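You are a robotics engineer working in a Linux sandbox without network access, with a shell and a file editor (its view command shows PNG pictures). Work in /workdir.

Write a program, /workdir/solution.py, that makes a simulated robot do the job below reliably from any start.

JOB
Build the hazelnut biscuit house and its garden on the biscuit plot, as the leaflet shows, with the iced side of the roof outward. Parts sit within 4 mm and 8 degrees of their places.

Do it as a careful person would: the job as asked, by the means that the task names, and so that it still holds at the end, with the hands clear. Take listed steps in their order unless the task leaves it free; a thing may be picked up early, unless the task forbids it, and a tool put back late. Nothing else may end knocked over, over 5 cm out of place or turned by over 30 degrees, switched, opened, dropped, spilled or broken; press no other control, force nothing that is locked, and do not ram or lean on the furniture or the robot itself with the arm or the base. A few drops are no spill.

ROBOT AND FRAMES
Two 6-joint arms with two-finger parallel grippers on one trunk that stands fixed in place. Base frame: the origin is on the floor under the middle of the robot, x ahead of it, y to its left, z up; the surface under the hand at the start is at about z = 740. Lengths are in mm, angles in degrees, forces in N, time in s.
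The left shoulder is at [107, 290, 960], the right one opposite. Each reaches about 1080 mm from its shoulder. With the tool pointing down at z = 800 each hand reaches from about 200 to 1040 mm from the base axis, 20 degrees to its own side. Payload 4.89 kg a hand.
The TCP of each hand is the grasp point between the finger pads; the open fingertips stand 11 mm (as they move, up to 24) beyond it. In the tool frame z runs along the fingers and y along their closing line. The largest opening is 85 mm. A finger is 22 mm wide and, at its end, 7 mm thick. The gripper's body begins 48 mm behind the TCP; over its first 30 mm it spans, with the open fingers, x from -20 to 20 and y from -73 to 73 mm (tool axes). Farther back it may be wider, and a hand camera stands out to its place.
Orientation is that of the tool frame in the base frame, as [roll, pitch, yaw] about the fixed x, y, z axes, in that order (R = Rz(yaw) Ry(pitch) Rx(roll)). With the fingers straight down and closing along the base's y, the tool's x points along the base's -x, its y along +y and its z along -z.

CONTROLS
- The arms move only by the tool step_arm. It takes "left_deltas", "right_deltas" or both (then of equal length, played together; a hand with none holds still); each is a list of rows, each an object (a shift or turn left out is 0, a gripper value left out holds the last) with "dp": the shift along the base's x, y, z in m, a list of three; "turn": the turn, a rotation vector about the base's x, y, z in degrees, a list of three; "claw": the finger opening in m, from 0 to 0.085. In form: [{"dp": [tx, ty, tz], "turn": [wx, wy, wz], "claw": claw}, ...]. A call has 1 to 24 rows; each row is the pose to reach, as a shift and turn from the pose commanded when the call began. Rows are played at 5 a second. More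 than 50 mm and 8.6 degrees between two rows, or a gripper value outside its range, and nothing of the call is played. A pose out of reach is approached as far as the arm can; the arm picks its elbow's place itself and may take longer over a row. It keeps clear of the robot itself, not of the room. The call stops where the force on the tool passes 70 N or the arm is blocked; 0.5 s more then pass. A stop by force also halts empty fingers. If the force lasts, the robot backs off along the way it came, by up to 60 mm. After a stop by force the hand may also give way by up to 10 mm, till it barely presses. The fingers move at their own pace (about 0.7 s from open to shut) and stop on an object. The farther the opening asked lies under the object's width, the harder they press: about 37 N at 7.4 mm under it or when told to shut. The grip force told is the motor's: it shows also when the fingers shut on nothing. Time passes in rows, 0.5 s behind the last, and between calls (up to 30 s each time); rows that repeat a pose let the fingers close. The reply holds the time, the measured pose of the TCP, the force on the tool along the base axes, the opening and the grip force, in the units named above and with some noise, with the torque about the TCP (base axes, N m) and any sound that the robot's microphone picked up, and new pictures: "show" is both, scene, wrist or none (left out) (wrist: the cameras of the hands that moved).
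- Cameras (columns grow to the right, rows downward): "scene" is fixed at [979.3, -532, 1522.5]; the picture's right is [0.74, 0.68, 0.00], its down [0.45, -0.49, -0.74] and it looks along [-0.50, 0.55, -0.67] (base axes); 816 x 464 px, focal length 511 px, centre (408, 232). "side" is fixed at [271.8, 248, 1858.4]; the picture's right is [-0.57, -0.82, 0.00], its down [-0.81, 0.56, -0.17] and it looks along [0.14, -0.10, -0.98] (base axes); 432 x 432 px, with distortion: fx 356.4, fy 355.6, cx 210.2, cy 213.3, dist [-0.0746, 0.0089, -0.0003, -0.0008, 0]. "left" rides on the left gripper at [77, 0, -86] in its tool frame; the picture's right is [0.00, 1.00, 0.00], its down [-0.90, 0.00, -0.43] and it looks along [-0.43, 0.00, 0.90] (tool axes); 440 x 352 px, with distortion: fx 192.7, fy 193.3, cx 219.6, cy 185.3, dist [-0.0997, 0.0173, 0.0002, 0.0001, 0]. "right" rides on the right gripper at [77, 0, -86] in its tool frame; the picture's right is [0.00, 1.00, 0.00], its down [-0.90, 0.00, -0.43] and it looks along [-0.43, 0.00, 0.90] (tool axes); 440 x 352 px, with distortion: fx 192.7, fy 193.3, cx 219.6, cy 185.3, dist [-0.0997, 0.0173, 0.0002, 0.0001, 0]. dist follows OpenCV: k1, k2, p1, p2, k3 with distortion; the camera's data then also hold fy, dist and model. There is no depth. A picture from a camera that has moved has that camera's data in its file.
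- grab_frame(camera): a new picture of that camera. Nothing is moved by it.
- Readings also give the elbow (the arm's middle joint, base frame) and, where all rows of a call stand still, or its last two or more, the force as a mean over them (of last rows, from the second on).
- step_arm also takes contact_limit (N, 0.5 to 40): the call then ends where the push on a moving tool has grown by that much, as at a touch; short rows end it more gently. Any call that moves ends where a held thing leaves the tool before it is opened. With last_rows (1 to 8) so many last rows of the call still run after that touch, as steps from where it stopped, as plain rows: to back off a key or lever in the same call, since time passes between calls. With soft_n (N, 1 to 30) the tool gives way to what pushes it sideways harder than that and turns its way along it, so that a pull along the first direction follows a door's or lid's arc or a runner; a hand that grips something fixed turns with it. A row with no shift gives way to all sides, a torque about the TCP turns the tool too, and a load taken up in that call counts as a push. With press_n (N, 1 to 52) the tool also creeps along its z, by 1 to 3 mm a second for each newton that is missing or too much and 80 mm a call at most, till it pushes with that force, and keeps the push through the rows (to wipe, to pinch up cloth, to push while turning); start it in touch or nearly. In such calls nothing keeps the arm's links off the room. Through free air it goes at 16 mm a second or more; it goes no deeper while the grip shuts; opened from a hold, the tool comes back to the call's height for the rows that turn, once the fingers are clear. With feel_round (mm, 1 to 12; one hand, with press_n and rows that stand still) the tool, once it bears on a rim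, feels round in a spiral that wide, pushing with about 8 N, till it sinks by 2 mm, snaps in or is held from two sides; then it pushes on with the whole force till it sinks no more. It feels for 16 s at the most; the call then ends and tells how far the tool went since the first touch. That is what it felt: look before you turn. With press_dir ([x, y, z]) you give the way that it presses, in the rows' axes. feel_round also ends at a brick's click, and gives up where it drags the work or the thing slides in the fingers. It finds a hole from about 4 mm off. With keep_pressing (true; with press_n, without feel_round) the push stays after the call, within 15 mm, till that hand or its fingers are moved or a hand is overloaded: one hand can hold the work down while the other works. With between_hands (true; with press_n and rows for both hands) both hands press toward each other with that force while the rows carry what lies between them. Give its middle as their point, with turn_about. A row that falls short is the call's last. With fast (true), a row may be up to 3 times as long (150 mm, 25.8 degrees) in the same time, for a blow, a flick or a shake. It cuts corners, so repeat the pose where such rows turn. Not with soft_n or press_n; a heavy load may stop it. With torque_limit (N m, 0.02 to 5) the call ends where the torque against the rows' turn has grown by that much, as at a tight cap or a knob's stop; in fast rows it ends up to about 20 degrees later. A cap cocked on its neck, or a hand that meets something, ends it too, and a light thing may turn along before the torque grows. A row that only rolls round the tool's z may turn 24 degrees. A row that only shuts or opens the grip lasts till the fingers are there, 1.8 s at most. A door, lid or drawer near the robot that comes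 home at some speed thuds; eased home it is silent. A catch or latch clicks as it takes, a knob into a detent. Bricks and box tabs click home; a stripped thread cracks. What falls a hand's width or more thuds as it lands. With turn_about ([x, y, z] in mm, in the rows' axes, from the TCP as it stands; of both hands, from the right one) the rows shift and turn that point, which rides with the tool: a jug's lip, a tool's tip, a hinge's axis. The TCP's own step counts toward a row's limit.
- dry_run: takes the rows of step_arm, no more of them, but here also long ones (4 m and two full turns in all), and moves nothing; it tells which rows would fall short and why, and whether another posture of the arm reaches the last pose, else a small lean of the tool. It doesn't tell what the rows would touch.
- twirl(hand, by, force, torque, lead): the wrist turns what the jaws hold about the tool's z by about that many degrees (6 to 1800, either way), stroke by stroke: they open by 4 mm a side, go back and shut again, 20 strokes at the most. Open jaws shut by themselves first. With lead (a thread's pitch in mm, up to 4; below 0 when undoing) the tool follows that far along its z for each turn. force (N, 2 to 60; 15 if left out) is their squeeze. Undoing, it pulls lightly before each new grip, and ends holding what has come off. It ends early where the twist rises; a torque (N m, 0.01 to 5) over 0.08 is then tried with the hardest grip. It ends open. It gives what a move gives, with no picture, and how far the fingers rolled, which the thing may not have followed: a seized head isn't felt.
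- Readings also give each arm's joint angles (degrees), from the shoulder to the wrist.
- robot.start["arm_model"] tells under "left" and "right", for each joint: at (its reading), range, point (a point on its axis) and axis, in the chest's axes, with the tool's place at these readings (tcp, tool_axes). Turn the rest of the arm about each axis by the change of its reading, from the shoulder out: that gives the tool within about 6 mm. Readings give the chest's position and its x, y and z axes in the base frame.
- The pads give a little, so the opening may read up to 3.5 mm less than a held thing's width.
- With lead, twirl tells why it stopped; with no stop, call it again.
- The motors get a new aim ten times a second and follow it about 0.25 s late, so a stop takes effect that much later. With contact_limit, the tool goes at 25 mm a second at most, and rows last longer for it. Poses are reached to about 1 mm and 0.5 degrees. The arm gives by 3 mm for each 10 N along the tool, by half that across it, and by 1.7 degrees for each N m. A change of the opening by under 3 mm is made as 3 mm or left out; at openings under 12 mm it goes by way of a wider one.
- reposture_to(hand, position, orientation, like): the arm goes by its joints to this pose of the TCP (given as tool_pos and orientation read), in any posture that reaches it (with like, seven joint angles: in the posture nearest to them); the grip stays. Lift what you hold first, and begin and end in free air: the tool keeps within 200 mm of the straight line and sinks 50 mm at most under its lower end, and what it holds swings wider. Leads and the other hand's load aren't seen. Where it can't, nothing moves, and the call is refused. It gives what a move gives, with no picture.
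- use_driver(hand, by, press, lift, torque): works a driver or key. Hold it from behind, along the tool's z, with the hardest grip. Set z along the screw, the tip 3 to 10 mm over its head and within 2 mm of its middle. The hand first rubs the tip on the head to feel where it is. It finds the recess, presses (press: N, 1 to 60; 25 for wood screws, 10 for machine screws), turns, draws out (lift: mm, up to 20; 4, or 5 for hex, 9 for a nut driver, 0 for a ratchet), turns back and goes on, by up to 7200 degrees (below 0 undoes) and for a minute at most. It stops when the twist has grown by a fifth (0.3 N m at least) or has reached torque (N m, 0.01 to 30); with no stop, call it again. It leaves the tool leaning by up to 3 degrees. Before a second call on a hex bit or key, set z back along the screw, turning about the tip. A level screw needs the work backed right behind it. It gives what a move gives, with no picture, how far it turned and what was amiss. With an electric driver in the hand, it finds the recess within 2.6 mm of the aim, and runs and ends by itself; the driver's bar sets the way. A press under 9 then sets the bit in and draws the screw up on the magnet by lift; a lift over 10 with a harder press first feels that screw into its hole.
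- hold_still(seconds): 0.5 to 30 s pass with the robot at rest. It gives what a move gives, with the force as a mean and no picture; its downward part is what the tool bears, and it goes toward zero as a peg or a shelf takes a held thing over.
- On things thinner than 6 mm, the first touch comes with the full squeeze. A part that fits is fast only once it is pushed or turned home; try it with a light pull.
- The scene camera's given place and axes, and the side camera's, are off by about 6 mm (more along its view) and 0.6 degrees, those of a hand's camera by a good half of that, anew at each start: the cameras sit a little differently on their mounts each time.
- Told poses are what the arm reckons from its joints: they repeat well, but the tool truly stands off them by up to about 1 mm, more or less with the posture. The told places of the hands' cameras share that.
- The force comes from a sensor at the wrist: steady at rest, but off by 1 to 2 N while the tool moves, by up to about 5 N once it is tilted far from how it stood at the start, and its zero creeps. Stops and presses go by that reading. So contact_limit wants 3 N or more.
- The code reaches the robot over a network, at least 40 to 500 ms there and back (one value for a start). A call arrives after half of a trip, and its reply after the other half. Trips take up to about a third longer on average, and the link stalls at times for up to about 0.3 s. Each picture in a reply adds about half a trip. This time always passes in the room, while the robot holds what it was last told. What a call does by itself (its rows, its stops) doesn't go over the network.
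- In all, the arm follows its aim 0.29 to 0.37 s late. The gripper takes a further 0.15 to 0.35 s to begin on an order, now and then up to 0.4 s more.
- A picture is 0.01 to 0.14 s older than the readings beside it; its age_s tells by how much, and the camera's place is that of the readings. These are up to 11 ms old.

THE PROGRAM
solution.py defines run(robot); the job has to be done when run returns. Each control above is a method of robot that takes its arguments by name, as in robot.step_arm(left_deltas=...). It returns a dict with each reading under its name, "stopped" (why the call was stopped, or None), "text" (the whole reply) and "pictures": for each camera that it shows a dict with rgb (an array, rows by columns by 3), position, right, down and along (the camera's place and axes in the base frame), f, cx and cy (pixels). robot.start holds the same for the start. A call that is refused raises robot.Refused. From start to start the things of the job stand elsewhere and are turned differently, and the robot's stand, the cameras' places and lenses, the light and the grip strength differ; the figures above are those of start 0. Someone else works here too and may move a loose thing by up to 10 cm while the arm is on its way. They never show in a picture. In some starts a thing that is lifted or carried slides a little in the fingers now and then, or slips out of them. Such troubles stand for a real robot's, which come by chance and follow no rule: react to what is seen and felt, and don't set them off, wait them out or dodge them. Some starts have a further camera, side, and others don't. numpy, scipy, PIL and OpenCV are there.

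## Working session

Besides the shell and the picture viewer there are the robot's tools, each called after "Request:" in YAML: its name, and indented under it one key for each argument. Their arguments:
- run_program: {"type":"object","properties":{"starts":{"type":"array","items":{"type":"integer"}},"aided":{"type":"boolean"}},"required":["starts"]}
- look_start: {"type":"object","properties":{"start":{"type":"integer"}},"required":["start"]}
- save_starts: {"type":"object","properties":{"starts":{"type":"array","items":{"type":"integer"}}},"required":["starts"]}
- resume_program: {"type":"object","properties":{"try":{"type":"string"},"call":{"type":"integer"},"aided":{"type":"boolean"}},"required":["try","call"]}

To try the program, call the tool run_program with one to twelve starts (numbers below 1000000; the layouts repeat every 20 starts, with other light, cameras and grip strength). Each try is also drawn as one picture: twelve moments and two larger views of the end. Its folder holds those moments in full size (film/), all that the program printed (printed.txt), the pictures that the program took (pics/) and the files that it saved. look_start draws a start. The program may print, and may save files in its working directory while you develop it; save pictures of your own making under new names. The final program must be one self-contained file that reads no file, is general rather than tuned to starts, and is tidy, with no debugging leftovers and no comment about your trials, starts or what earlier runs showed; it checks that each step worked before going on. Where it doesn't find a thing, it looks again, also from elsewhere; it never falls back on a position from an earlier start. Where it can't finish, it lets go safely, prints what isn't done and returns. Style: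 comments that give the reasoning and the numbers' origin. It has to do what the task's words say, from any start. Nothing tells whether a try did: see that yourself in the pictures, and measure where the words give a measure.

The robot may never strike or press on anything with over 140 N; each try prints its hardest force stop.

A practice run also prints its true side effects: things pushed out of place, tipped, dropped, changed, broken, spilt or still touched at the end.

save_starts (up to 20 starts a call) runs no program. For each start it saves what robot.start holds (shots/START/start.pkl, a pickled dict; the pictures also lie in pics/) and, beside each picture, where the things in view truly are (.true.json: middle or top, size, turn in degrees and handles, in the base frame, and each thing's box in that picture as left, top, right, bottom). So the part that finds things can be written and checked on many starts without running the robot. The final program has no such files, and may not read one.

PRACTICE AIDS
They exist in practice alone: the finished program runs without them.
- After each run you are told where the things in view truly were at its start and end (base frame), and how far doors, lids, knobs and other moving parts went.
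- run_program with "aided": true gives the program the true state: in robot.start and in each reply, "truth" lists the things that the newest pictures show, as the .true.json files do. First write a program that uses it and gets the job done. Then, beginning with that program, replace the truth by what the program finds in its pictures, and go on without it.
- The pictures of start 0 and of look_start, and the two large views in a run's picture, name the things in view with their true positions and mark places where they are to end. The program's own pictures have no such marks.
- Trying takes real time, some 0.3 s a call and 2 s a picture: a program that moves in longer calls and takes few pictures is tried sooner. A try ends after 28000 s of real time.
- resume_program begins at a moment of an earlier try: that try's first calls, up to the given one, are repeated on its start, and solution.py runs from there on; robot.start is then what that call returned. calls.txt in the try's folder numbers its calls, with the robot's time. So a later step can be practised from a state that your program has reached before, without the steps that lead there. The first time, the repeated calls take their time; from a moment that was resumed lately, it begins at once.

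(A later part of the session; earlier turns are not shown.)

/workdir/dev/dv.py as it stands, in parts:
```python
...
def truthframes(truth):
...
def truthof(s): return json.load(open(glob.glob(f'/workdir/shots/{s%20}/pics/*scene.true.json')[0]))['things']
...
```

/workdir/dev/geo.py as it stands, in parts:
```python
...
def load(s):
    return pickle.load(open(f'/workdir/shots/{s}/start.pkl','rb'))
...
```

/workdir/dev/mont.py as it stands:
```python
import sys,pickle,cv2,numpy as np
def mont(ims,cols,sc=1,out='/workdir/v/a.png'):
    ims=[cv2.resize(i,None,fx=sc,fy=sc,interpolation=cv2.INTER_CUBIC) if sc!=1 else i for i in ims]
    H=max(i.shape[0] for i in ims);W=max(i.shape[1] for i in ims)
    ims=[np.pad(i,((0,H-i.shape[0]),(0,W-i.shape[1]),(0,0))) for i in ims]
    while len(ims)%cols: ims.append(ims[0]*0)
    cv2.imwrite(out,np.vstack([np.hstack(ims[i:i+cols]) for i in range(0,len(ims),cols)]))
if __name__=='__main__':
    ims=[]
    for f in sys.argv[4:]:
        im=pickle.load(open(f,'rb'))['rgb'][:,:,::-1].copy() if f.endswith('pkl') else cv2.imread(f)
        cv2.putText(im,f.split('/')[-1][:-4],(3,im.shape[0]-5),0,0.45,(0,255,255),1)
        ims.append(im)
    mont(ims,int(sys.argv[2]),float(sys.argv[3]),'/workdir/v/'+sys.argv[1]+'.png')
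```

```bash
cd /workdir/dev/parts; cat 60_scene.py 70_move.py 75_look.py 80_build.py
```

```text
# ----------------------------------------------------------------------------- the table as it is believed to be

TABLE = 740.0
RACK_FLOOR = TABLE + 8
PLOT_TOP = TABLE + 20                       # board and biscuit are 10 mm each


class Scene:
    """The plot with what is built on it, the racks, and the parts still to be used."""

    def __init__(self):
        self.plot = None
        self.built = {}                     # step: the part's pose in the plot's frame
        self.racks = [None] * len(RACKS)
        self.packed = [[part(kind, pose) for kind, pose in parts] for parts, _ in RACKS]   # in the racks' frames
        self.loose = []                     # parts that are in no rack and in no place

    def ground(self):
        return [Body("plot", BISCUIT, self.plot), Body("board", BOARD, self.plot)]

    def house(self):
        return [part(step.kind, self.plot @ pose) for step, pose in self.built.items()]

    def stock(self, index):
        return [body.at(self.racks[index] @ body.pose) for body in self.packed[index]]

    def wood(self, index):
        return [Body("rack", shape, self.racks[index]) for shape in RACKS[index][1]]

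    def spares(self):
        found = [index for index, pose in enumerate(self.racks) if pose is not None]
        return [body for index in found for body in self.stock(index)] + self.loose

    def bodies(self, without=()):
        found = [index for index, pose in enumerate(self.racks) if pose is not None]
        bodies = self.spares() + [body for index in found for body in self.wood(index)]
        if self.plot is not None:
            bodies += self.ground() + self.house()
        return [a for a in bodies if not any(a.shape is b.shape and np.allclose(a.pose, b.pose) for b in without)]

    def obstacles(self, without=()):
        return Obstacles(self.bodies(without), TABLE)

    def rack_of(self, body):
        """The index of the rack that holds a spare part and its entry there, or (None, None)."""
        for index, pose in enumerate(self.racks):
            for entry in self.packed[index] if pose is not None else []:
                if entry.kind == body.kind and np.allclose(pose @ entry.pose, body.pose):
                    return index, entry
        return None, None

    def take(self, body):
        index, entry = self.rack_of(body)
        if entry is not None:
            self.packed[index].remove(entry)
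        elif body in self.loose:
            self.loose.remove(body)

    def boards(self):
        """The corners of the plot and the racks."""
        boards = self.ground()[1:] + [self.wood(index)[0] for index in range(len(RACKS))]
        return np.vstack([carry(b.pose, np.c_[b.shape.loops[0], np.zeros(4)]) for b in boards])


def icing(views, roof, others):
    """Above 0 if a roof panel's +y face is the iced one, below 0 if not, 0 if neither face is seen.

    The wavy lines cover a fifth to a third of the iced face; the other has only a few specks.
    """
    evidence = 0.0
    for side in (1, -1):
        flat = grid(span(60, 1.5), span(42, 1.5))
        flat = flat[SHAPES["roof"].outline_distance(flat) < -4]
        points = carry(roof.pose, np.c_[flat[:, 0], np.full(len(flat), 3.6 * side), flat[:, 1]])
        light = []
        for view in views:
            sight = points - view.pose[:3, 3]
            depth, pixels = np.linalg.norm(sight, axis=1), view.project(points)
            seen = (unit(sight) @ roof.pose[:3, 1] * side < -0.25) & (lookup(view.clear, pixels) > 0.9)
            for lift in (0, 5):             # with a margin, lest a neighbour's edge count as icing
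                rays = unit(sight - (0, 0, lift))
                seen &= first_hits(others, view.pose[:3, 3], rays)[0] > depth
            light.append(lookup(view.hues()[2], pixels[seen]))
        light = np.concatenate(light)
        if len(light) > 500:
            evidence += side * np.clip(np.mean(light > np.percentile(light, 25) + 0.5) - 0.1, -0.1, 0.15)
    return evidence

# ----------------------------------------------------------------------------- both arms together

LINK_RADIUS = 55.0


class Arms:
    def __init__(self, robot):
        readings = dict(robot.start)
        self.robot, self.scene = robot, Scene()
        self.hands = [Hand(robot, side, readings) for side in ("right", "left")]

    def other(self, hand):
        return self.hands[hand is self.hands[0]]

    def way(self, hand, pose, claw=None):
        return self.scene.obstacles().free_way(hand.stance(), hand.stance(pose), max(hand.opening, claw or 0))

    def travel(self, hand, pose, claw=None):
        """Takes an empty hand to a pose, over everything that stands on the table."""
        hand.along(self.way(hand, pose, claw), 200, claw)

    def park(self, hand):
        pose = stance_poses([350, 430 * hand.sign, TABLE + 360, 0, 0, 0])[0]
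        if np.linalg.norm(between(hand.pose, pose)[0]) > 20:
            self.travel(hand, pose, 85)

    def usable(self, hand, pose, opening, obstacles, gap):
        joints = hand.solve(pose)
        return (joints is not None and obstacles.clearance(pose, opening) >= gap
                and obstacles.arm_clear(hand.links(joints)))

    def apart(self, hand, pose, other_pose):
        """The gaps that two tool poses leave: the least that involves an arm, and that between the grippers."""
        joints = hand.solve(pose), self.other(hand).solve(other_pose)
        if joints[0] is None or joints[1] is None:
            return -1.0, -1.0
        links = hand.links(joints[0]), self.other(hand).links(joints[1])
        grippers = [carry(tool, gripper_points(40)[::5]) for tool in (pose, other_pose)]
        return (min(cdist(*links).min() - LINK_RADIUS, cdist(links[0], grippers[1]).min(),
                    cdist(links[1], grippers[0]).min()) - LINK_RADIUS, cdist(*grippers).min())


# ----------------------------------------------------------------------------- looking

class Eyes(Arms):
    def views(self, hand, poses, claw=None):
        """Pictures from those of the poses that the hand can take, each raised if need be."""
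        self.park(self.other(hand))
        obstacles, views = self.scene.obstacles(), []
        for pose in poses:
            for lift in (0, 15, 30, 50, 80):
                if self.usable(hand, moved(pose, (0, 0, lift)), claw or hand.opening, obstacles, 12):
                    self.travel(hand, moved(pose, (0, 0, lift)), claw)
                    views.append(hand.view())
                    break
        return views

    def survey(self):
        scene = self.scene
        views = [hand.view(self.robot.start["pictures"][hand.side]) for hand in self.hands]
        scene.plot, support = locate(views, [Body("plot", BISCUIT, np.eye(4))], plot_pattern(), PLOT_TOP)
        for index, parts in enumerate(scene.packed):
            scene.racks[index], support = locate(views, parts, parts_pattern(parts), RACK_FLOOR)
        for hand in self.hands[::-1]:
            self.calibrate(hand)
            self.survey_rack(hand, self.hands.index(hand))

    def calibrate(self, hand):
        """Finds how the camera sits on a hand, from views of the plot at several headings and leans."""
        scene = self.scene
        poses = [viewpoint(scene.plot[:3, 3], *pose) for pose in (
            (270, -90, (0, 0)), (260, -45, (-20, 0)), (260, 0, (0, -20)), (210, 0, (0, 0)),
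            (260, 45, (20, 0)), (270, 90, (0, 0)))]
        views = self.views(hand, poses)
        plot = scene.ground()[:1]
        fit = Fit(views, plot, scene.bodies(plot), scene.plot)
        fit.refine((9, 9, 0, 0, 0, 5), (8, 5, 3, 2, 1.5), mount=(4, 4, 4, 0.6, 0.6, 0.6))
        if len(views) < 3 or fit.support < 0.7:
            raise Trouble("the plot is not clearly seen")
        hand.mount = hand.mount @ nudge(fit.step[6:])
        scene.plot = levelled(fit.pose, PLOT_TOP)

    def survey_rack(self, hand, index):
        scene = self.scene
        rack = scene.racks[index]
        across = rack[:3, 1] * np.sign(rack[1, 1])
        poses = [viewpoint(carry(rack, (0, 0, 40)), 250, 0, lean * across[:2]) for lean in (-26, 26)]
        views = self.views(hand, poses)
        stock = scene.stock(index)
        fit = Fit(views, stock, scene.bodies(stock), rack)
        fit.search(span(12, 2), span(12, 2), [0], [0], [0], span(3, 1)).refine((3, 3, 1.5, 0, 0, 1))
        if fit.support < 0.35:
            raise Trouble("a rack is not clearly seen")
        scene.racks[index] = levelled(fit.change() @ rack, RACK_FLOOR)
        for entry, roof in zip(scene.packed[index], scene.stock(index)):
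            if roof.kind == "roof":
                whiter = icing(views, roof, scene.bodies([roof]))
                if abs(whiter) < 0.05:
                    raise Trouble("the roof's iced side is not seen")
                if whiter < 0:
                    entry.pose = entry.pose @ turn(z=180)

    def close_views(self, hand, tool, claw):
        """Two pictures, taken to either side of a tool pose."""
        side = 1 if carry(inverse(tool), hand.pose[:3, 3])[1] > 0 else -1
        return self.views(hand, [tool @ shift(-35, 45 * k, -60) for k in (side, -side)], claw)

    def fit_spare(self, views, body):
        """The fit of a spare part near the pose that it is believed to have."""
        others = self.scene.bodies([body])
        if body.kind == "roll":
            fit = Fit(views, [body], others, frame(body.centre, body.pose[:3, :3]))
            return fit.search(span(4, 1), span(4, 1), span(6, 2), [0], [0], [0]).refine((1.5, 1.5, 3, 1, 1, 0))
        base = body.pose @ shift(z=np.min(body.shape.points[:, 2]))
        fit = Fit(views, [body], others, base)
        if body.kind in WIDTHS:
            return fit.search(span(5, 1), span(5, 1), [0], [0], [0], [0]).refine((2, 2, 1, 1, 1, 1))
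        fit.search(span(6, 1), span(4, 1), [0], [-16, -13, -10, 0, 10, 13, 16], [0], [0])
        return fit.refine((3, 2, 1, 3 if fit.step[3] else 0.5, 0.5, 0.7))

    def fit_built(self, views, body):
        fit = Fit(views, [body], self.scene.bodies([body]))
        return fit.refine((2, 2, 2, 2, 2, 2))

    def lookout(self, hand):
        """A pose from which the other hand sees the held part well, and the way there."""
        watcher, load = self.other(hand), hand.held
        obstacles, screens = self.scene.obstacles(), self.scene.bodies() + hand.bodies()[1:]
        points = carry(load.pose, thinned(load.shape.points, 60))
        options = []
        for distance, lean, bearing in itertools.product((210, 270, 330), (30, 44, 58), range(0, 360, 20)):
            lean = lean * np.array(ring(0, 0, 1, 18)[bearing // 20])
            eye = carry(viewpoint(load.centre, distance, 0, lean), CAMERA[:3, 3])
            sight = points - eye
            seen = np.mean(first_hits(screens, eye, unit(sight))[0] > np.linalg.norm(sight, axis=1) - 1)
            sight = unit(load.centre - eye) @ load.pose[:3, :3]
            facing = np.hypot(*sight[:2]) if load.kind in WIDTHS else abs(sight[1])
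            options.append((seen * facing * (250 / distance) ** 0.5, distance, lean))
        for _, distance, lean in sorted(options, key=lambda option: -option[0]):
            for heading in (0, -45, 45, -90, 90):
                pose = viewpoint(load.centre, distance, heading, lean)
                if min(self.apart(watcher, pose, hand.pose)) > 45 and self.usable(watcher, pose, 85, obstacles, 19):
                    way = self.way(watcher, pose)
                    if all(min(self.apart(watcher, p, hand.pose)) > 35 for p in stance_poses(way[::6])):
                        return way
        raise Trouble("the held part cannot be seen")

    def watch(self, hand):
        """Measures with the other hand's camera how far the held part has slid and turned between the pads."""
        scene, watcher = self.scene, self.other(hand)
        if np.linalg.norm(carry(watcher.pose, CAMERA[:3, 3]) - hand.held.centre) > 360:
            watcher.along(self.lookout(hand), 250)
        view, plot = watcher.view(), scene.ground()[:1]
        # The two arms disagree by a millimetre or so; the plot is the mark that they share.
        fit = Fit([view], plot, scene.bodies(plot) + hand.bodies())
        fit.refine((0,) * 6, mount=(1.5, 1.5, 1.5, 0.2, 0.2, 0.2))
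        view.mount = view.mount @ nudge(fit.step[6:])
        load, *gripper = hand.bodies()
        fit = Fit([view], [load], scene.bodies() + gripper, hand.pose @ shift(z=SHUT_TIP - 12))
        fit.search(span(4, 2), [0], np.arange(-10, 24, 1.5), [0], span(15, 3), [0]).refine((2, 0.3, 3, 0.3, 3, 0.3))
        if fit.support < 0.35:
            raise Trouble("the held part is not clearly seen")
        hand.load.pose = inverse(hand.pose) @ fit.pose


# ----------------------------------------------------------------------------- building

CLAWS = {"post": (9.0,), "roll": (10.0, 9.5, 9.0, 8.5), "chimney": (15.5, 14.5, 13.5)}
GAPE = 14.0                                 # how much wider than a part the jaws come down on it
PROBES = [(0, 0), (0, 0), (0.7, 0), (-0.7, 0), (0, 1.2), (0, -1.2), (1.4, 0), (-1.4, 0), (0.9, 1.2), (-0.9, -1.2),
          (0.9, -1.2), (-0.9, 1.2)]


class Builder(Eyes):
    def choose(self, step):
        """The best hand, spare part and grasp for a step: (hand, part, tool at the pick, tool at the place)."""
        scene, options = self.scene, []
        target = part(step.kind, scene.plot @ step.release)
        at_place = scene.obstacles()
        for grasp in placing_grasps(step.kind, step.release is not step.place):
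            for place in (target.pose @ flip @ grasp.pose for flip in symmetries(target)):
                room = min(at_place.clearance(place, grasp.width + slack) for slack in (0, 7))
                for hand in self.hands:
                    if place[2, 2] > -0.5 or room < 0 or not self.usable(hand, place, grasp.width, at_place, 0):
                        continue
                    eye = carry(inverse(scene.plot) @ place, (90, 0, 0))
                    merit = (grasp.merit + min(room, 4) - np.linalg.norm(eye[:2]) / 100
                             - hand.strain(place, moved(place, (0, 0, step.entry + 40))))
                    if np.isfinite(merit):
                        options.append((merit, hand, grasp, place))
        choices = []
        for body in (b for b in scene.spares() if b.kind == step.kind):
            at_pick = scene.obstacles([body])
            for merit, hand, grasp, place in options:
                for pick in (body.pose @ flip @ grasp.pose for flip in symmetries(body)):
                    room = at_pick.clearance(pick, grasp.width + GAPE) if pick[2, 2] < -0.5 else -1
                    if room < 0.5 or not self.usable(hand, pick, grasp.width + GAPE, at_pick, 0):
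                        continue
                    way = hand.stance(place) - hand.stance(pick)
                    effort = (np.linalg.norm(way[:2]) + 3 * abs(way[5]) - hand.sign * pick[1, 3]) / 200
                    choices.append((merit + min(room, 4) - effort - hand.strain(pick), hand, body, grasp, pick, place))
        if not choices:
            raise Trouble("no hold fits")
        return max(choices, key=lambda choice: choice[0])[1:]

    def grip(self, hand, kind, width):
        """Closes the jaws a little more at each try, till they hold the part lightly."""
        for claw in CLAWS.get(kind, width - np.array([0.8, 0.9, 1.0, 1.3, 2.2, 2.2])):
            hand.fingers(claw)
            if 2.5 < hand.squeeze < 24:
                return width - 3.5 < hand.opening < width + 1.5
            hand.fingers(width + GAPE)
        return False

    def pick(self, hand, body, grasp, pick):
        scene, gape = self.scene, grasp.width + GAPE
        fit = self.fit_spare(self.close_views(hand, pick, gape), body)
        if fit.support < 0.25:
            raise Trouble(f"the {body.kind} is not where it was")
        seen, pick = body.at(fit.pose), fit.change() @ pick
        held = carry(inverse(pick) @ seen.pose, body.shape.points)
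        self.travel(hand, pick @ shift(z=held[:, 2].min() - SHUT_TIP - 8), gape)
        if not hand.feel(pick, speed=20, limit=5):
            hand.straight(hand.pose @ shift(z=-40))
            raise Trouble(f"the fingers met something on their way to the {body.kind}")
        if not self.grip(hand, body.kind, grasp.width):
            hand.fingers(gape)
            hand.straight(hand.pose @ shift(z=-40))
            raise Trouble(f"the {body.kind} was not gripped")
        # The pads square the part up; only within their plane does it stay as it stood.
        meant = inverse(grasp.pose)
        by, spin = between(meant, inverse(hand.pose) @ pick @ meant)
        hand.load = part(body.kind, moved(meant, by * (1, 0, 1), spin * (0, 1, 0)))
        hand.least_width = hand.opening - 1.5
        scene.take(body)
        hand.straight(moved(hand.pose, (0, 0, 22)), speed=60)

    def bring(self, hand, pose):
        hand.along(self.scene.obstacles().low_way(hand, pose, self.scene.boards()), 120)

    def sight_plot(self, hand):
        """The plot's pose as this hand, in this posture, reckons it."""
        scene = self.scene
        plot = scene.ground()[:1]
        fit = Fit([hand.view()], plot, scene.bodies(plot) + [hand.held], scene.plot)
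        fit.refine((3, 3, 1, 0.15, 0.15, 1), (5, 3, 2, 1.5))
        if fit.support < 0.5:
            raise Trouble("the plot is not where it was")
        scene.plot = levelled(fit.pose, PLOT_TOP)

    def insert(self, hand, step, target):
        """Lowers the held part into its place; where it lands on a rim, it tries a little to the side."""
        self.sight_plot(hand)
        target, out = self.scene.plot @ target, self.scene.plot[:3, :3] @ step.way_out

        def left():
            return (hand.held.pose - target)[:3, 3] @ out

        for attempt, (a, b) in enumerate(PROBES):
            goal = target @ inverse(hand.load.pose)
            goal = moved(goal, a * goal[:3, 1] + b * unit(np.cross(goal[:3, 1], out)))
            if attempt:
                hand.straight(moved(hand.pose, out * max(step.entry + 4 - left(), 3)), speed=40)
            hand.feel(moved(goal, out * (step.entry + 4)), moved(goal, -out))
            if left() > 2:
                self.watch(hand)
            if 2 < left() < step.entry - 1.5:
                hand.feel(moved(hand.pose, -out * (left() + 1)), limit=8)
            if left() < 2:
                return
        raise Trouble(f"the {step.name} does not go in")

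    def let_go(self, hand, width):
        depth = SHUT_TIP - carry(hand.load.pose, hand.load.shape.points)[:, 2].min()
        hand.fingers(width + 7)
        hand.straight(hand.pose @ shift(z=-depth - 12), speed=40)

    def build(self, step):
        scene = self.scene
        hand, body, grasp, pick, place = self.choose(step)
        target = inverse(scene.plot) @ place @ inverse(grasp.pose)
        self.pick(hand, body, grasp, pick)
        out = scene.plot[:3, :3] @ step.way_out
        self.bring(hand, moved(scene.plot @ target @ inverse(hand.load.pose), out * (step.entry + 16)))
        self.insert(hand, step, target)
        tool = hand.pose
        self.let_go(hand, grasp.width)
        scene.built[step] = step.place
        return self.fit_built(self.close_views(hand, tool, grasp.width + GAPE), scene.house()[-1])


def run(robot):
    builder = Builder(robot)
    builder.survey()
    for step in STEPS:
        builder.build(step)
    for hand in builder.hands:
        builder.park(hand)
```

```bash
cd /workdir/dev; cat dv.py pf.py sub.py sm.py lg.sh show.py; ls ../runs | tail -20
```

```text
import sys,glob,pickle,json,time
import numpy as np, cv2
np.set_printoptions(precision=2,suppress=True,linewidth=170)
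_src=''.join(open(f).read() for f in sorted(glob.glob('/workdir/dev/parts/*.py')))
exec(compile(_src,'/workdir/dev/all.py','exec'))
open('/workdir/dev/all.py','w').write(_src)
sys.path.insert(0,'/workdir/dev')
from mont import mont
def L(f): return pickle.load(open(f if f.startswith('/') else '/workdir/runs/'+f+'.pkl','rb'))
def toolpose(r,h): return frame(r[h+'_tool_pos'],Rotation.from_euler('xyz',r[h+'_orientation'],degrees=True).as_matrix())
def oldview(f,mounts=None):
    p=L(f); r=p['reading']
    h=min(('left','right'),key=lambda h:np.linalg.norm(carry(toolpose(r,h),[77,0,-86])-p['position']))
    v=View(p,np.eye(4) if mounts is None else mounts[h],[(toolpose(r,h),r[h+'_gripper_width'])]); v.hand=h; v.reading=r; v.truth=p.get('truth')
    return v
def canvas(v,sc=3,mask=False):
    im=np.clip(v.rgb,0,255).astype(np.uint8)[:,:,::-1].copy()
    if mask: im[v.clear<.5,0]=140
    return cv2.resize(im,None,fx=sc,fy=sc,interpolation=cv2.INTER_CUBIC)
def dots(im,uv,sc=3,col=(255,0,0),r=1):
    for u in uv:
        if abs(u).max()<2000: cv2.circle(im,tuple(int(x) for x in np.round(((u+.5)*sc-.5)*16)),r*16,col,-1,cv2.LINE_AA,4)
def wire(im,v,b,others=(),sc=3,col=(255,0,0)):
    P=carry(b.pose,b.shape.points); o=v.pose[:3,3]; d=P-o; n=np.linalg.norm(d,axis=1)
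    dep,_=first_hits([b]+[x for x in others if x is not b],o,d/n[:,None])
    dots(im,v.project(P[dep>n-2]),sc,col)
def rect(v,T,ur,vr,S=5,g=10):
    a,b=np.meshgrid(np.arange(ur[0],ur[1],1/S),np.arange(vr[1],vr[0],-1/S))
    m=v.project(carry(T,np.stack([a,b,0*a],-1))).astype(np.float32)
    im=cv2.remap(np.clip(v.rgb,0,255).astype(np.uint8)[:,:,::-1],m,None,cv2.INTER_LANCZOS4)
    if g:
        ov=im.copy()
        for x in range(int(np.ceil(ur[0]/g))*g,ur[1],g): cv2.line(ov,(int((x-ur[0])*S),0),(int((x-ur[0])*S),im.shape[0]),(255,0,0),1)
        for y in range(int(np.ceil(vr[0]/g))*g,vr[1],g): cv2.line(ov,(0,int((vr[1]-y)*S)),(im.shape[1],int((vr[1]-y)*S)),(255,0,0),1)
        im=cv2.addWeighted(im,.7,ov,.3,0)
        for x in range(int(np.ceil(ur[0]/(2*g)))*2*g,ur[1],2*g): cv2.putText(im,str(x),(int((x-ur[0])*S)+2,12),0,.4,(0,0,255))
        for y in range(int(np.ceil(vr[0]/(2*g)))*2*g,vr[1],2*g): cv2.putText(im,str(y),(2,int((vr[1]-y)*S)-2),0,.4,(0,0,255))
    return im
def truthframes(truth):
    g=lambda n:sorted([np.array(t['centre']) for t in truth if t['name']==n],key=lambda c:c[0])
    w=g('biscuit wall')[0];gw=g('window gable')[0]
    ya=np.degrees(np.arctan2(gw[1]-w[1],gw[0]-w[0])); ca=(w+gw)/2
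    cr=g('fir tree crown'); po=g('gate post')
    cc=(cr[0]+cr[1])/2
    d=cc-po[0]; yb=np.degrees(np.arctan2(d[1],d[0])-np.arctan2(-80,255))
    pl=[t for t in truth if t['name']=='biscuit plot'][0]
    return shift(*pl['centre'][:2],760)@turn(z=pl['yaw']),shift(ca[0],ca[1],748)@turn(z=ya),shift(cc[0],cc[1],748)@turn(z=yb)@shift(-127.5)
def truthof(s): return json.load(open(glob.glob(f'/workdir/shots/{s%20}/pics/*scene.true.json')[0]))['things']
def rackparts(A,B):
    S=lambda x,y,z: shift(x,y,z)@turn(z=-90)
    a=[('wall',S(-127.5,0,9)),('wall',S(-76.5,0,9)),('roof',S(-25.5,0,48.5)),('roof',S(25.5,0,48.5)),('doorway gable',S(76.5,0,0)),('window gable',S(127.5,0,0)),('chimney',S(97,-102,9))]
    b=[('roll',shift(-127.5,-32,16)@turn(90)),('door',S(-76.5,-35,9)),('post',S(-127.5,80,9)),('post',S(-76.5,80,9))]+[(k,S(x,y,z)) for k,x,z in (('fence',-25.5,9),('fence',25.5,9),('foot',76.5,9),('crown',127.5,0)) for y in (-50,50)]
    return [part(k,A@T) for k,T in a],[part(k,B@T) for k,T in b]
def pixrays(v,step=1):
    H,W=v.rgb.shape[:2]; uv=grid(np.arange(0,H,step),np.arange(0,W,step))[:,::-1]
    K=np.array([[v.focal[0],0,v.middle[0]],[0,v.focal[1],v.middle[1]],[0,0,1]])
    n=cv2.undistortPointsIter(np.ascontiguousarray(uv).reshape(-1,1,2),K,v.distortion,None,None,(3,30,1e-9)).reshape(-1,2)
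    return unit(np.c_[n,np.ones(len(n))])@v.pose[:3,:3].T,(len(range(0,H,step)),len(range(0,W,step)))
class Ev:
    """recorded pictures of a run with the builder's state"""
    def __init__(s,run):
        d=pickle.load(open(glob.glob(f'/workdir/runs/{run}/events.pkl')[0],'rb')); s.ev=d['events']; s.start=d['start']
    def view(s,i,mount=None):
        e=s.ev[i]; p=dict(e['picture']); p['rgb']=cv2.imdecode(np.frombuffer(p['rgb'],np.uint8),1); h=e['cam']; r=e['readings']
        if h not in('left','right'): return View(p)
        k=int(h=='left')
        v=View(p,e['state']['mounts'][k] if mount is None else mount,[(toolpose(r,h),r[h+'_gripper_width'])],e['state']['tints'][k]); v.tool=toolpose(r,h); v.hand=h
        ld=e['state']['loads'][k]; v.load=ld and part(ld[0],v.tool@ld[1]); v.truth=e['truth']; v.e=e
        return v
    def scene(s,i):
        st=s.ev[i]['state']; sc=Scene(); sc.plot=st['plot']; sc.racks=list(st['racks'])
        sc.built={[x for x in STEPS if x.name==k][0]:v for k,v in st['built'].items()}
        sc.packed=[[part(*x) for x in p] for p in st['packed']]; sc.loose=[part(*x) for x in st['loose']]
        return sc
    def draw(s,i,sc=2,wires=True,mask=False):
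        v=s.view(i); im=canvas(v,sc,mask); bs=s.scene(i).bodies()+([v.load] if getattr(v,'load',None) else [])
        if wires:
            for b in bs:
                if b.kind not in('rack','board'): wire(im,v,b,bs,sc,(255,0,0))
        cv2.putText(im,f"{i} {s.ev[i]['step']} {s.ev[i]['by'][-3:-1]}",(5,18),0,.55,(0,0,255),2)
        return im
def sheet(ims,cols,name):
    h=max(i.shape[0] for i in ims); w=max(i.shape[1] for i in ims); rows=(len(ims)+cols-1)//cols
    out=np.zeros((rows*h,cols*w,3),np.uint8)
    for k,i in enumerate(ims): out[k//cols*h:k//cols*h+i.shape[0],k%cols*w:k%cols*w+i.shape[1]]=i
    cv2.imwrite(f'/workdir/v/{name}.png',out)
def put(h,pose,w):
    j=np.zeros(7); j[h.real]=h.solve(pose)
    h.readings.update({h.side+'_tool_pos':pose[:3,3],h.side+'_orientation':Rotation.from_matrix(pose[:3,:3]).as_euler('xyz',degrees=True),h.side+'_gripper_width':w,h.side+'_joint angles':j})
class Fake:
    def __init__(s,start): s.start=start
def builder(E,i):
    b=Builder(Fake(E.start)); b.scene=E.scene(i); b.hands[0].readings.update(E.ev[i]['readings']); st=E.ev[i]['state']
    for h,m,t,l in zip(b.hands,st['mounts'],st['tints'],st['loads']): h.mount=m; h.tint=t; h.load=l and part(*l)
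    return b
from dv import *
def idx(E,step,by,k=0): return [i for i,e in enumerate(E.ev) if e['step']==step and by in e['by']][k]
def overlay(fit,sc=2,vi=0):
    v=fit.views[vi]; im=canvas(v,sc)
    for old,o in fit.outlines():
        if o.view is not v or not len(o.points): continue
        p=v.project(carry(fit.change()@old.pose,o.points),v.pose@nudge(fit.step[6:])); e,f=o.find(p,1.5); ok=f&(np.linalg.norm(e-p,axis=1)<1)
        dots(im,p[ok],sc,(0,160,0)); dots(im,p[~ok],sc,(255,0,255))
    return im
def plotfit(E,i):
    v=E.view(i); s=E.scene(i); plot=s.ground()[:1]
    return Fit([v],plot,s.bodies(plot)+([v.load] if v.load else []),s.plot).refine((3,3,1,.15,.15,1),(5,3,2,1.5))
def sub(f,a,b):
    f='/workdir/dev/parts/'+f
    s=open(f).read(); assert a in s,(f,a); open(f,'w').write(s.replace(a,b,1))
def cut(f,a,b,new):
    f='/workdir/dev/parts/'+f
    s=open(f).read(); i=s.index(a); j=s.index(b,i) if b else len(s); open(f,'w').write(s[:i]+new+s[j:])
# sm.py run... : one line per step
import sys,re,glob
for r in sys.argv[1:]:
  for d in sorted(glob.glob('/workdir/runs/'+r)):
    out=d.split('/')[-1]
    for l in open(d+'/log.txt'):
        m=re.search(r'===== (.*)',l)
        if m: out+='\n%s %s:'%(l.split()[0].split('.')[0],m.group(1)); continue
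        m=re.search(r"fit \[(.*?)\] (.*?) (\d+) step \[(.*?)\].*sup (\S+) seen (\d+)",l)
        if m and '\n' in out:
            v=[float(x) for x in m.group(4).split()]
            tag={'plot':'P'}.get(m.group(2),'W' if 'watch' in m.group(1) else 'f')
            big=max(map(abs,v))>(1.5)
            out+=' %s(%s%s/%s)'%(tag,','.join('%.0f'%x if abs(x)>9 else '%.1f'%x for x in v).replace('-0.0','0').replace('0.0','0')+' ' if big else '',m.group(5).lstrip('0'),m.group(6)); continue
        m=re.search(r'grip/fingers.* w (\S+) (\S+)',l)
        if m and float(m.group(1))<19: out+=' g%s|%.0f'%(m.group(1),float(m.group(2))); continue
        m=re.search(r'#(\d+) (.) (\S*)feel/follow.* F \[(.*?)\] w \S+ \S+ (.*)',l)
        if m and (m.group(5).strip() or 'insert' in m.group(3)): out+=' %s%s%s'%(m.group(2),'ins' if 'insert' in m.group(3) else m.group(3),'!%.0f'%float(m.group(4).split()[2]) if m.group(5).strip() else ''); continue
        m=re.search(r'(TROUBLE|NOTE) (.*)',l)
        if m: out+=' <<%s>>'%m.group(2)
    print(out)
#!/bin/bash
# lg.sh run from to : compact log between two step names
sed -n "/===== $2/,/===== ${3:-NOTHING}/p" /workdir/runs/$1/log.txt | grep -vE "^ *(File|~|\^|[a-z_]+[.( =])" | sed -E "s/\[ +/[/g; s/ +/ /g; s#/along/follow##; s#/follow##; s/\{'contact_limit': ([0-9.]+)\}/L\1/; s/'//g" | cut -c1-${W:-190}
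# show.py run cols scale wires(0/1) i j k ...
from dv import *
E=Ev(sys.argv[1]); sheet([E.draw(int(i),int(sys.argv[3]),int(sys.argv[4])) for i in sys.argv[5:]],int(sys.argv[2]),'a')
010_start3
010_start9
011_start0
011_start3
011_start9
012_start0
012_start13
012_start3
013_start13
013_start9
014_start0
014_start3
014_start9
015_start0
015_start9
016_start3
016_start9
017_start0
017_start3
017_start9
```

View /workdir/start0/pics/000_scene.png

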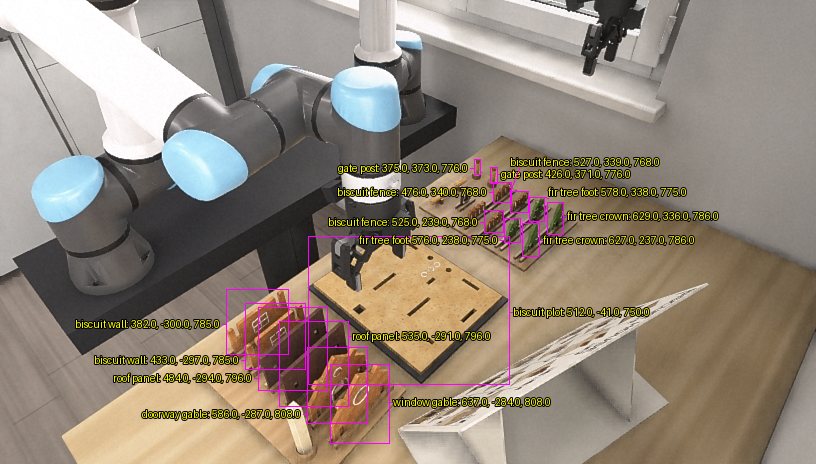

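```bash
cd /workdir/dev; python3 sm.py '017_start9'; ls ../runs/017_start9; cat ../runs/017_start9/printed.txt | head -30; cat ../shots/0/pics/*scene.true.json | head -c 1500
```

```text
017_start9
61 left wall: f(.90/138) g6.8|0 g6.8|2 g6.8|3 P(.88/347) rins f(.90/169)
100 right wall: f(.91/135) g6.8|4 P(.87/311) rins f(.84/187)
129 doorway gable: f(.58/120) g6.8|5 P(.94/273) rins rins f(.67/137)
166 window gable: f(.78/113) g6.8|3 P(.92/262) rins rins f(.70/138)
201 door: f(.90/34) g6.8|5 P(.69/247) lins f(.82/44)
236 left roof panel: f(.86/133) g7.2|0 g6.8|2 g6.8|4 P(.87/124) rins f(.70/159)
279 right roof panel: f(.82/130) g6.8|4 P(.76/172) rins f(-0.2,-0.7,-1.6,-0.1,0.3,0.3 .84/157)
307 ridge roll: f(0.1,-1.2,1.7,0.1,-0.1,0 .87/160) g8.8|8 P(.98/280) lins f(.99/186)
338 chimney: f(.81/65) g18.0|6 P(0.6,1.5,-0.2,0,0,0.1 .80/185) rins f(-0.1,0.1,-1.6,0.7,0.5,0.3 .84/64)
374 left fir foot: f(.87/53) g6.8|4 P(0.3,-1.6,-0.1,0,0,-0.1 .58/108) lins f(.74/81)
406 right fir foot: f(.77/60) g6.8|4 P(-1.8,0.7,-0.2,0,0,0.1 .87/108) lins f(.82/82)
440 left fir crown: f(.78/56) g6.8|3 P(1.00/137) lins lins f(.77/75)
476 right fir crown: f(.85/54) g6.8|3 P(1.00/142) lins lins f(.67/71)
510 left side fence: f(.89/54) g6.8|3 P(.98/119) lins f(0.3,0.4,-2.4,-0.2,-0.1,0.4 .93/56)
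543 right side fence: f(.78/53) g6.8|4 P(.76/58) lins!0 P(.38/111) f(0.3,0,-2.2,0,-3.6,0 .87/29) lins!0 P(.35/99) f(1.4,0,-0.1,0,-5.3,0 .86/25) lins f(1.8,-0.1,-1.5,-0.2,0.1,0 .95/62)
595 left front fence: f(1.00/53) g6.8|4 P(.79/81) lins f(0.3,-0.2,-1.7,0.1,-0.2,-0.3 .96/60)
629 right front fence: f(.82/57) g6.8|4 P(.79/81) lins f(0.5,-0.4,-1.8,-0.1,0,-0.2 .96/59)
663 left gate post: f(.71/35) g12.0|6 P(.78/144) lins!-0 P(.86/83) f(-0.5,0,-6.4,0,12,0 .64/7) lins!-0 P(.82/67) f(-4.0,0,-10,0,-15,0 .00/0) <<the held part is not clearly seen>>
calls.txt
events.pkl
film
film.png
log.txt
pics
printed.txt
solution.py
EXC at left gate post e "solution.py", line 1415, in run
    builder.build(step)
    ~~~~~~~~~~~~~^^^^^^
  File "solution.py", line 1451, in wrapped
    r=old(self,*a,**k)
  File "solution.py", line 1404, in build
    self.insert(hand, step, target)
    ~~~~~~~~~~~^^^^^^^^^^^^^^^^^^^^
  File "solution.py", line 1385, in insert
    self.watch(hand)
    ~~~~~~~~~~^^^^^^
  File "solution.py", line 1281, in watch
    raise Trouble("the held part is not clearly seen")
<run_path>.Trouble: the held part is not clearly seen

{"time_s": 0.0, "things": [{"name": "biscuit plot", "centre": [512.0, -41.0, 750.0], "size": [320.0, 260.0, 20.0], "yaw": 179.0, "tilt": 0, "foot_top_z": [740.0, 760.0], "box": [308, 236, 509, 384]}, {"name": "biscuit wall", "centre": [382.0, -300.0, 785.0], "size": [124.0, 7.0, 74.0], "yaw": -86.0, "tilt": 0, "foot_top_z": [748.0, 822.0], "box": [226, 289, 288, 354]}, {"name": "window gable", "centre": [637.0, -284.0, 808.0], "size": [128.0, 7.0, 120.0], "yaw": -86.0, "tilt": 0, "foot_top_z": [748.0, 868.0], "box": [330, 364, 389, 443]}, {"name": "roof panel", "centre": [535.0, -291.0, 796.0], "size": [97.0, 136.0, 7.0], "yaw": 70.0, "tilt": 90, "foot_top_z":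 [748.0, 845.0], "box": [279, 321, 348, 406]}, {"name": "fir tree foot", "centre": [578.0, 338.0, 775.0], "size": [52.0, 7.0, 55.0], "yaw": -91.0, "tilt": 0, "foot_top_z": [748.0, 803.0], "box": [529, 197, 544, 221]}, {"name": "fir tree crown", "centre": [629.0, 336.0, 786.0], "size": [52.0, 7.0, 76.0], "yaw": -91.0, "tilt": 0, "foot_top_z": [748.0, 824.0], "box": [547, 202, 563, 234]}, {"name": "gate post", "centre": [426.0, 371.0, 776.0], "size": [12.0, 12.0, 56.0], "yaw": -91.0, "tilt": 0, "foot_top_z": [748.0, 804.0], "box": [490, 167, 497, 183]}, {"name": "biscuit wall", "centre": [433.0, -297.0, 785.0], "size": [124.0, 7.0, 74.0], "yaw": -86.0, "tilt": 0, "foot_top_z": [748.0, 822.0], "box": [245, 303, 305, 369]}, {"name": "doorway gable", "centre": [586.0, -287.0, 808.0], "size": [128.0, 7.0, 120.0], "yaw": -86.0,
```

```bash
cd /workdir/runs/017_start9; ls film; python3 -c "
import cv2
im=cv2.imread('film.png'); print(im.shape)
h=im.shape[0]
cv2.imwrite('/workdir/v/a.png',im[int(h*0.5):])"
```

```text
00_0s.png
01_26s.png
02_68s.png
03_94s.png
04_119s.png
05_172s.png
06_219s.png
07_304s.png
08_379s.png
09_471s.png
10_652s.png
11_699s.png
(1000, 1280, 3)
```

View /workdir/v/a.png

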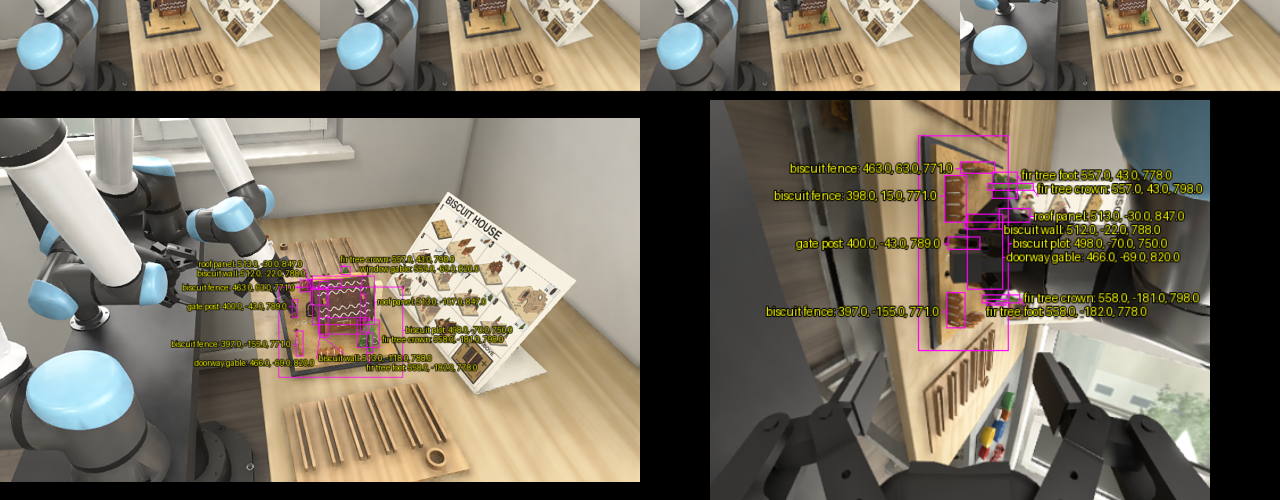

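```bash
cd /workdir/dev; cat > t.py <<'E'
from dv import *
for s in range(20):
    P,A,B=truthframes(truthof(s)); st=pickle.load(open(f'/workdir/shots/{s}/start.pkl','rb'))
    yaw=lambda T:np.degrees(np.arctan2(T[1,0],T[0,0]))
    print(s,P[:2,3].round(),round(yaw(P)),A[:2,3].round(),round(yaw(A)),B[:2,3].round(),round(yaw(B)),np.round(st['left_tool_pos']),np.round(st['right_tool_pos']))
E
python3 t.py
```

```text
0 [512. -41.] 179 [ 510. -292.] 4 [501. 290.] -1 [ 583.  468. 1091.] [ 587. -183.  991.]
1 [471.  86.] -96 [ 455. -227.] -6 [448. 385.] 0 [461. 524. 987.] [ 560.    7. 1073.]
2 [635. -74.] 90 [ 596. -349.] 1 [598. 235.] 0 [ 561.  296. 1080.] [ 531. -178. 1024.]
3 [515. -68.] -97 [ 496. -392.] 8 [498. 235.] 0 [ 511.  231. 1090.] [ 546. -126. 1004.]
4 [536. -92.] -175 [ 506. -362.] 9 [502. 239.] -2 [ 617.  346. 1033.] [ 645. -271.  983.]
5 [687. -68.] -96 [ 647. -373.] 4 [648. 235.] 0 [ 552.  276. 1019.] [ 592. -163. 1050.]
6 [497.  46.] -11 [ 498. -240.] 4 [503. 343.] -4 [ 531.  392. 1088.] [ 559.  -48. 1082.]
7 [518. -85.] -15 [ 501. -422.] 18 [498. 235.] 0 [ 516.  303. 1012.] [ 560. -242. 1008.]
8 [590.  32.] -85 [ 606. -280.] 4 [605. 344.] -4 [ 640.  466. 1017.] [ 548. -117. 1050.]
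9 [498. -70.] -90 [ 496. -388.] 1 [498. 235.] 0 [ 518.  215. 1080.] [ 546. -127. 1032.]
10 [481. -22.] -91 [ 498. -322.] 3 [498. 285.] 0 [ 552.  365. 1043.] [ 557.  -62. 1054.]
11 [611. -32.] -92 [ 547. -324.] 4 [548. 285.] 0 [ 637.  317. 1024.] [ 546. -127. 1039.]
12 [667. -44.] 177 [ 645. -378.] 3 [648. 235.] 0 [676. 415. 987.] [ 643. -152. 1044.]
13 [613. -87.] -89 [ 598. -348.] 0 [599. 230.] 2 [ 573.  264. 1068.] [ 671. -248. 1042.]
14 [548.  77.] -93 [ 558. -210.] 1 [550. 379.] 1 [566. 431. 988.] [ 561.    3. 1035.]
15 [487. -57.] -93 [ 508. -372.] 15 [498. 235.] 0 [ 552.  346. 1004.] [ 586. -188. 1058.]
16 [613.  38.] -86 [ 548. -248.] 0 [549. 335.] 0 [ 594.  463. 1077.] [ 560.  -31. 1067.]
17 [589.  93.] -89 [ 601. -196.] -2 [598. 385.] 0 [ 561.  556. 1084.] [ 561.    3. 1020.]
18 [489.  23.] 88 [ 560. -261.] 0 [548. 335.] 0 [ 487.  354. 1052.] [ 559.  -36. 1085.]
19 [601. -24.] -89 [ 556. -335.] 17 [548. 285.] 0 [698. 383. 990.] [ 663. -172.  982.]
```

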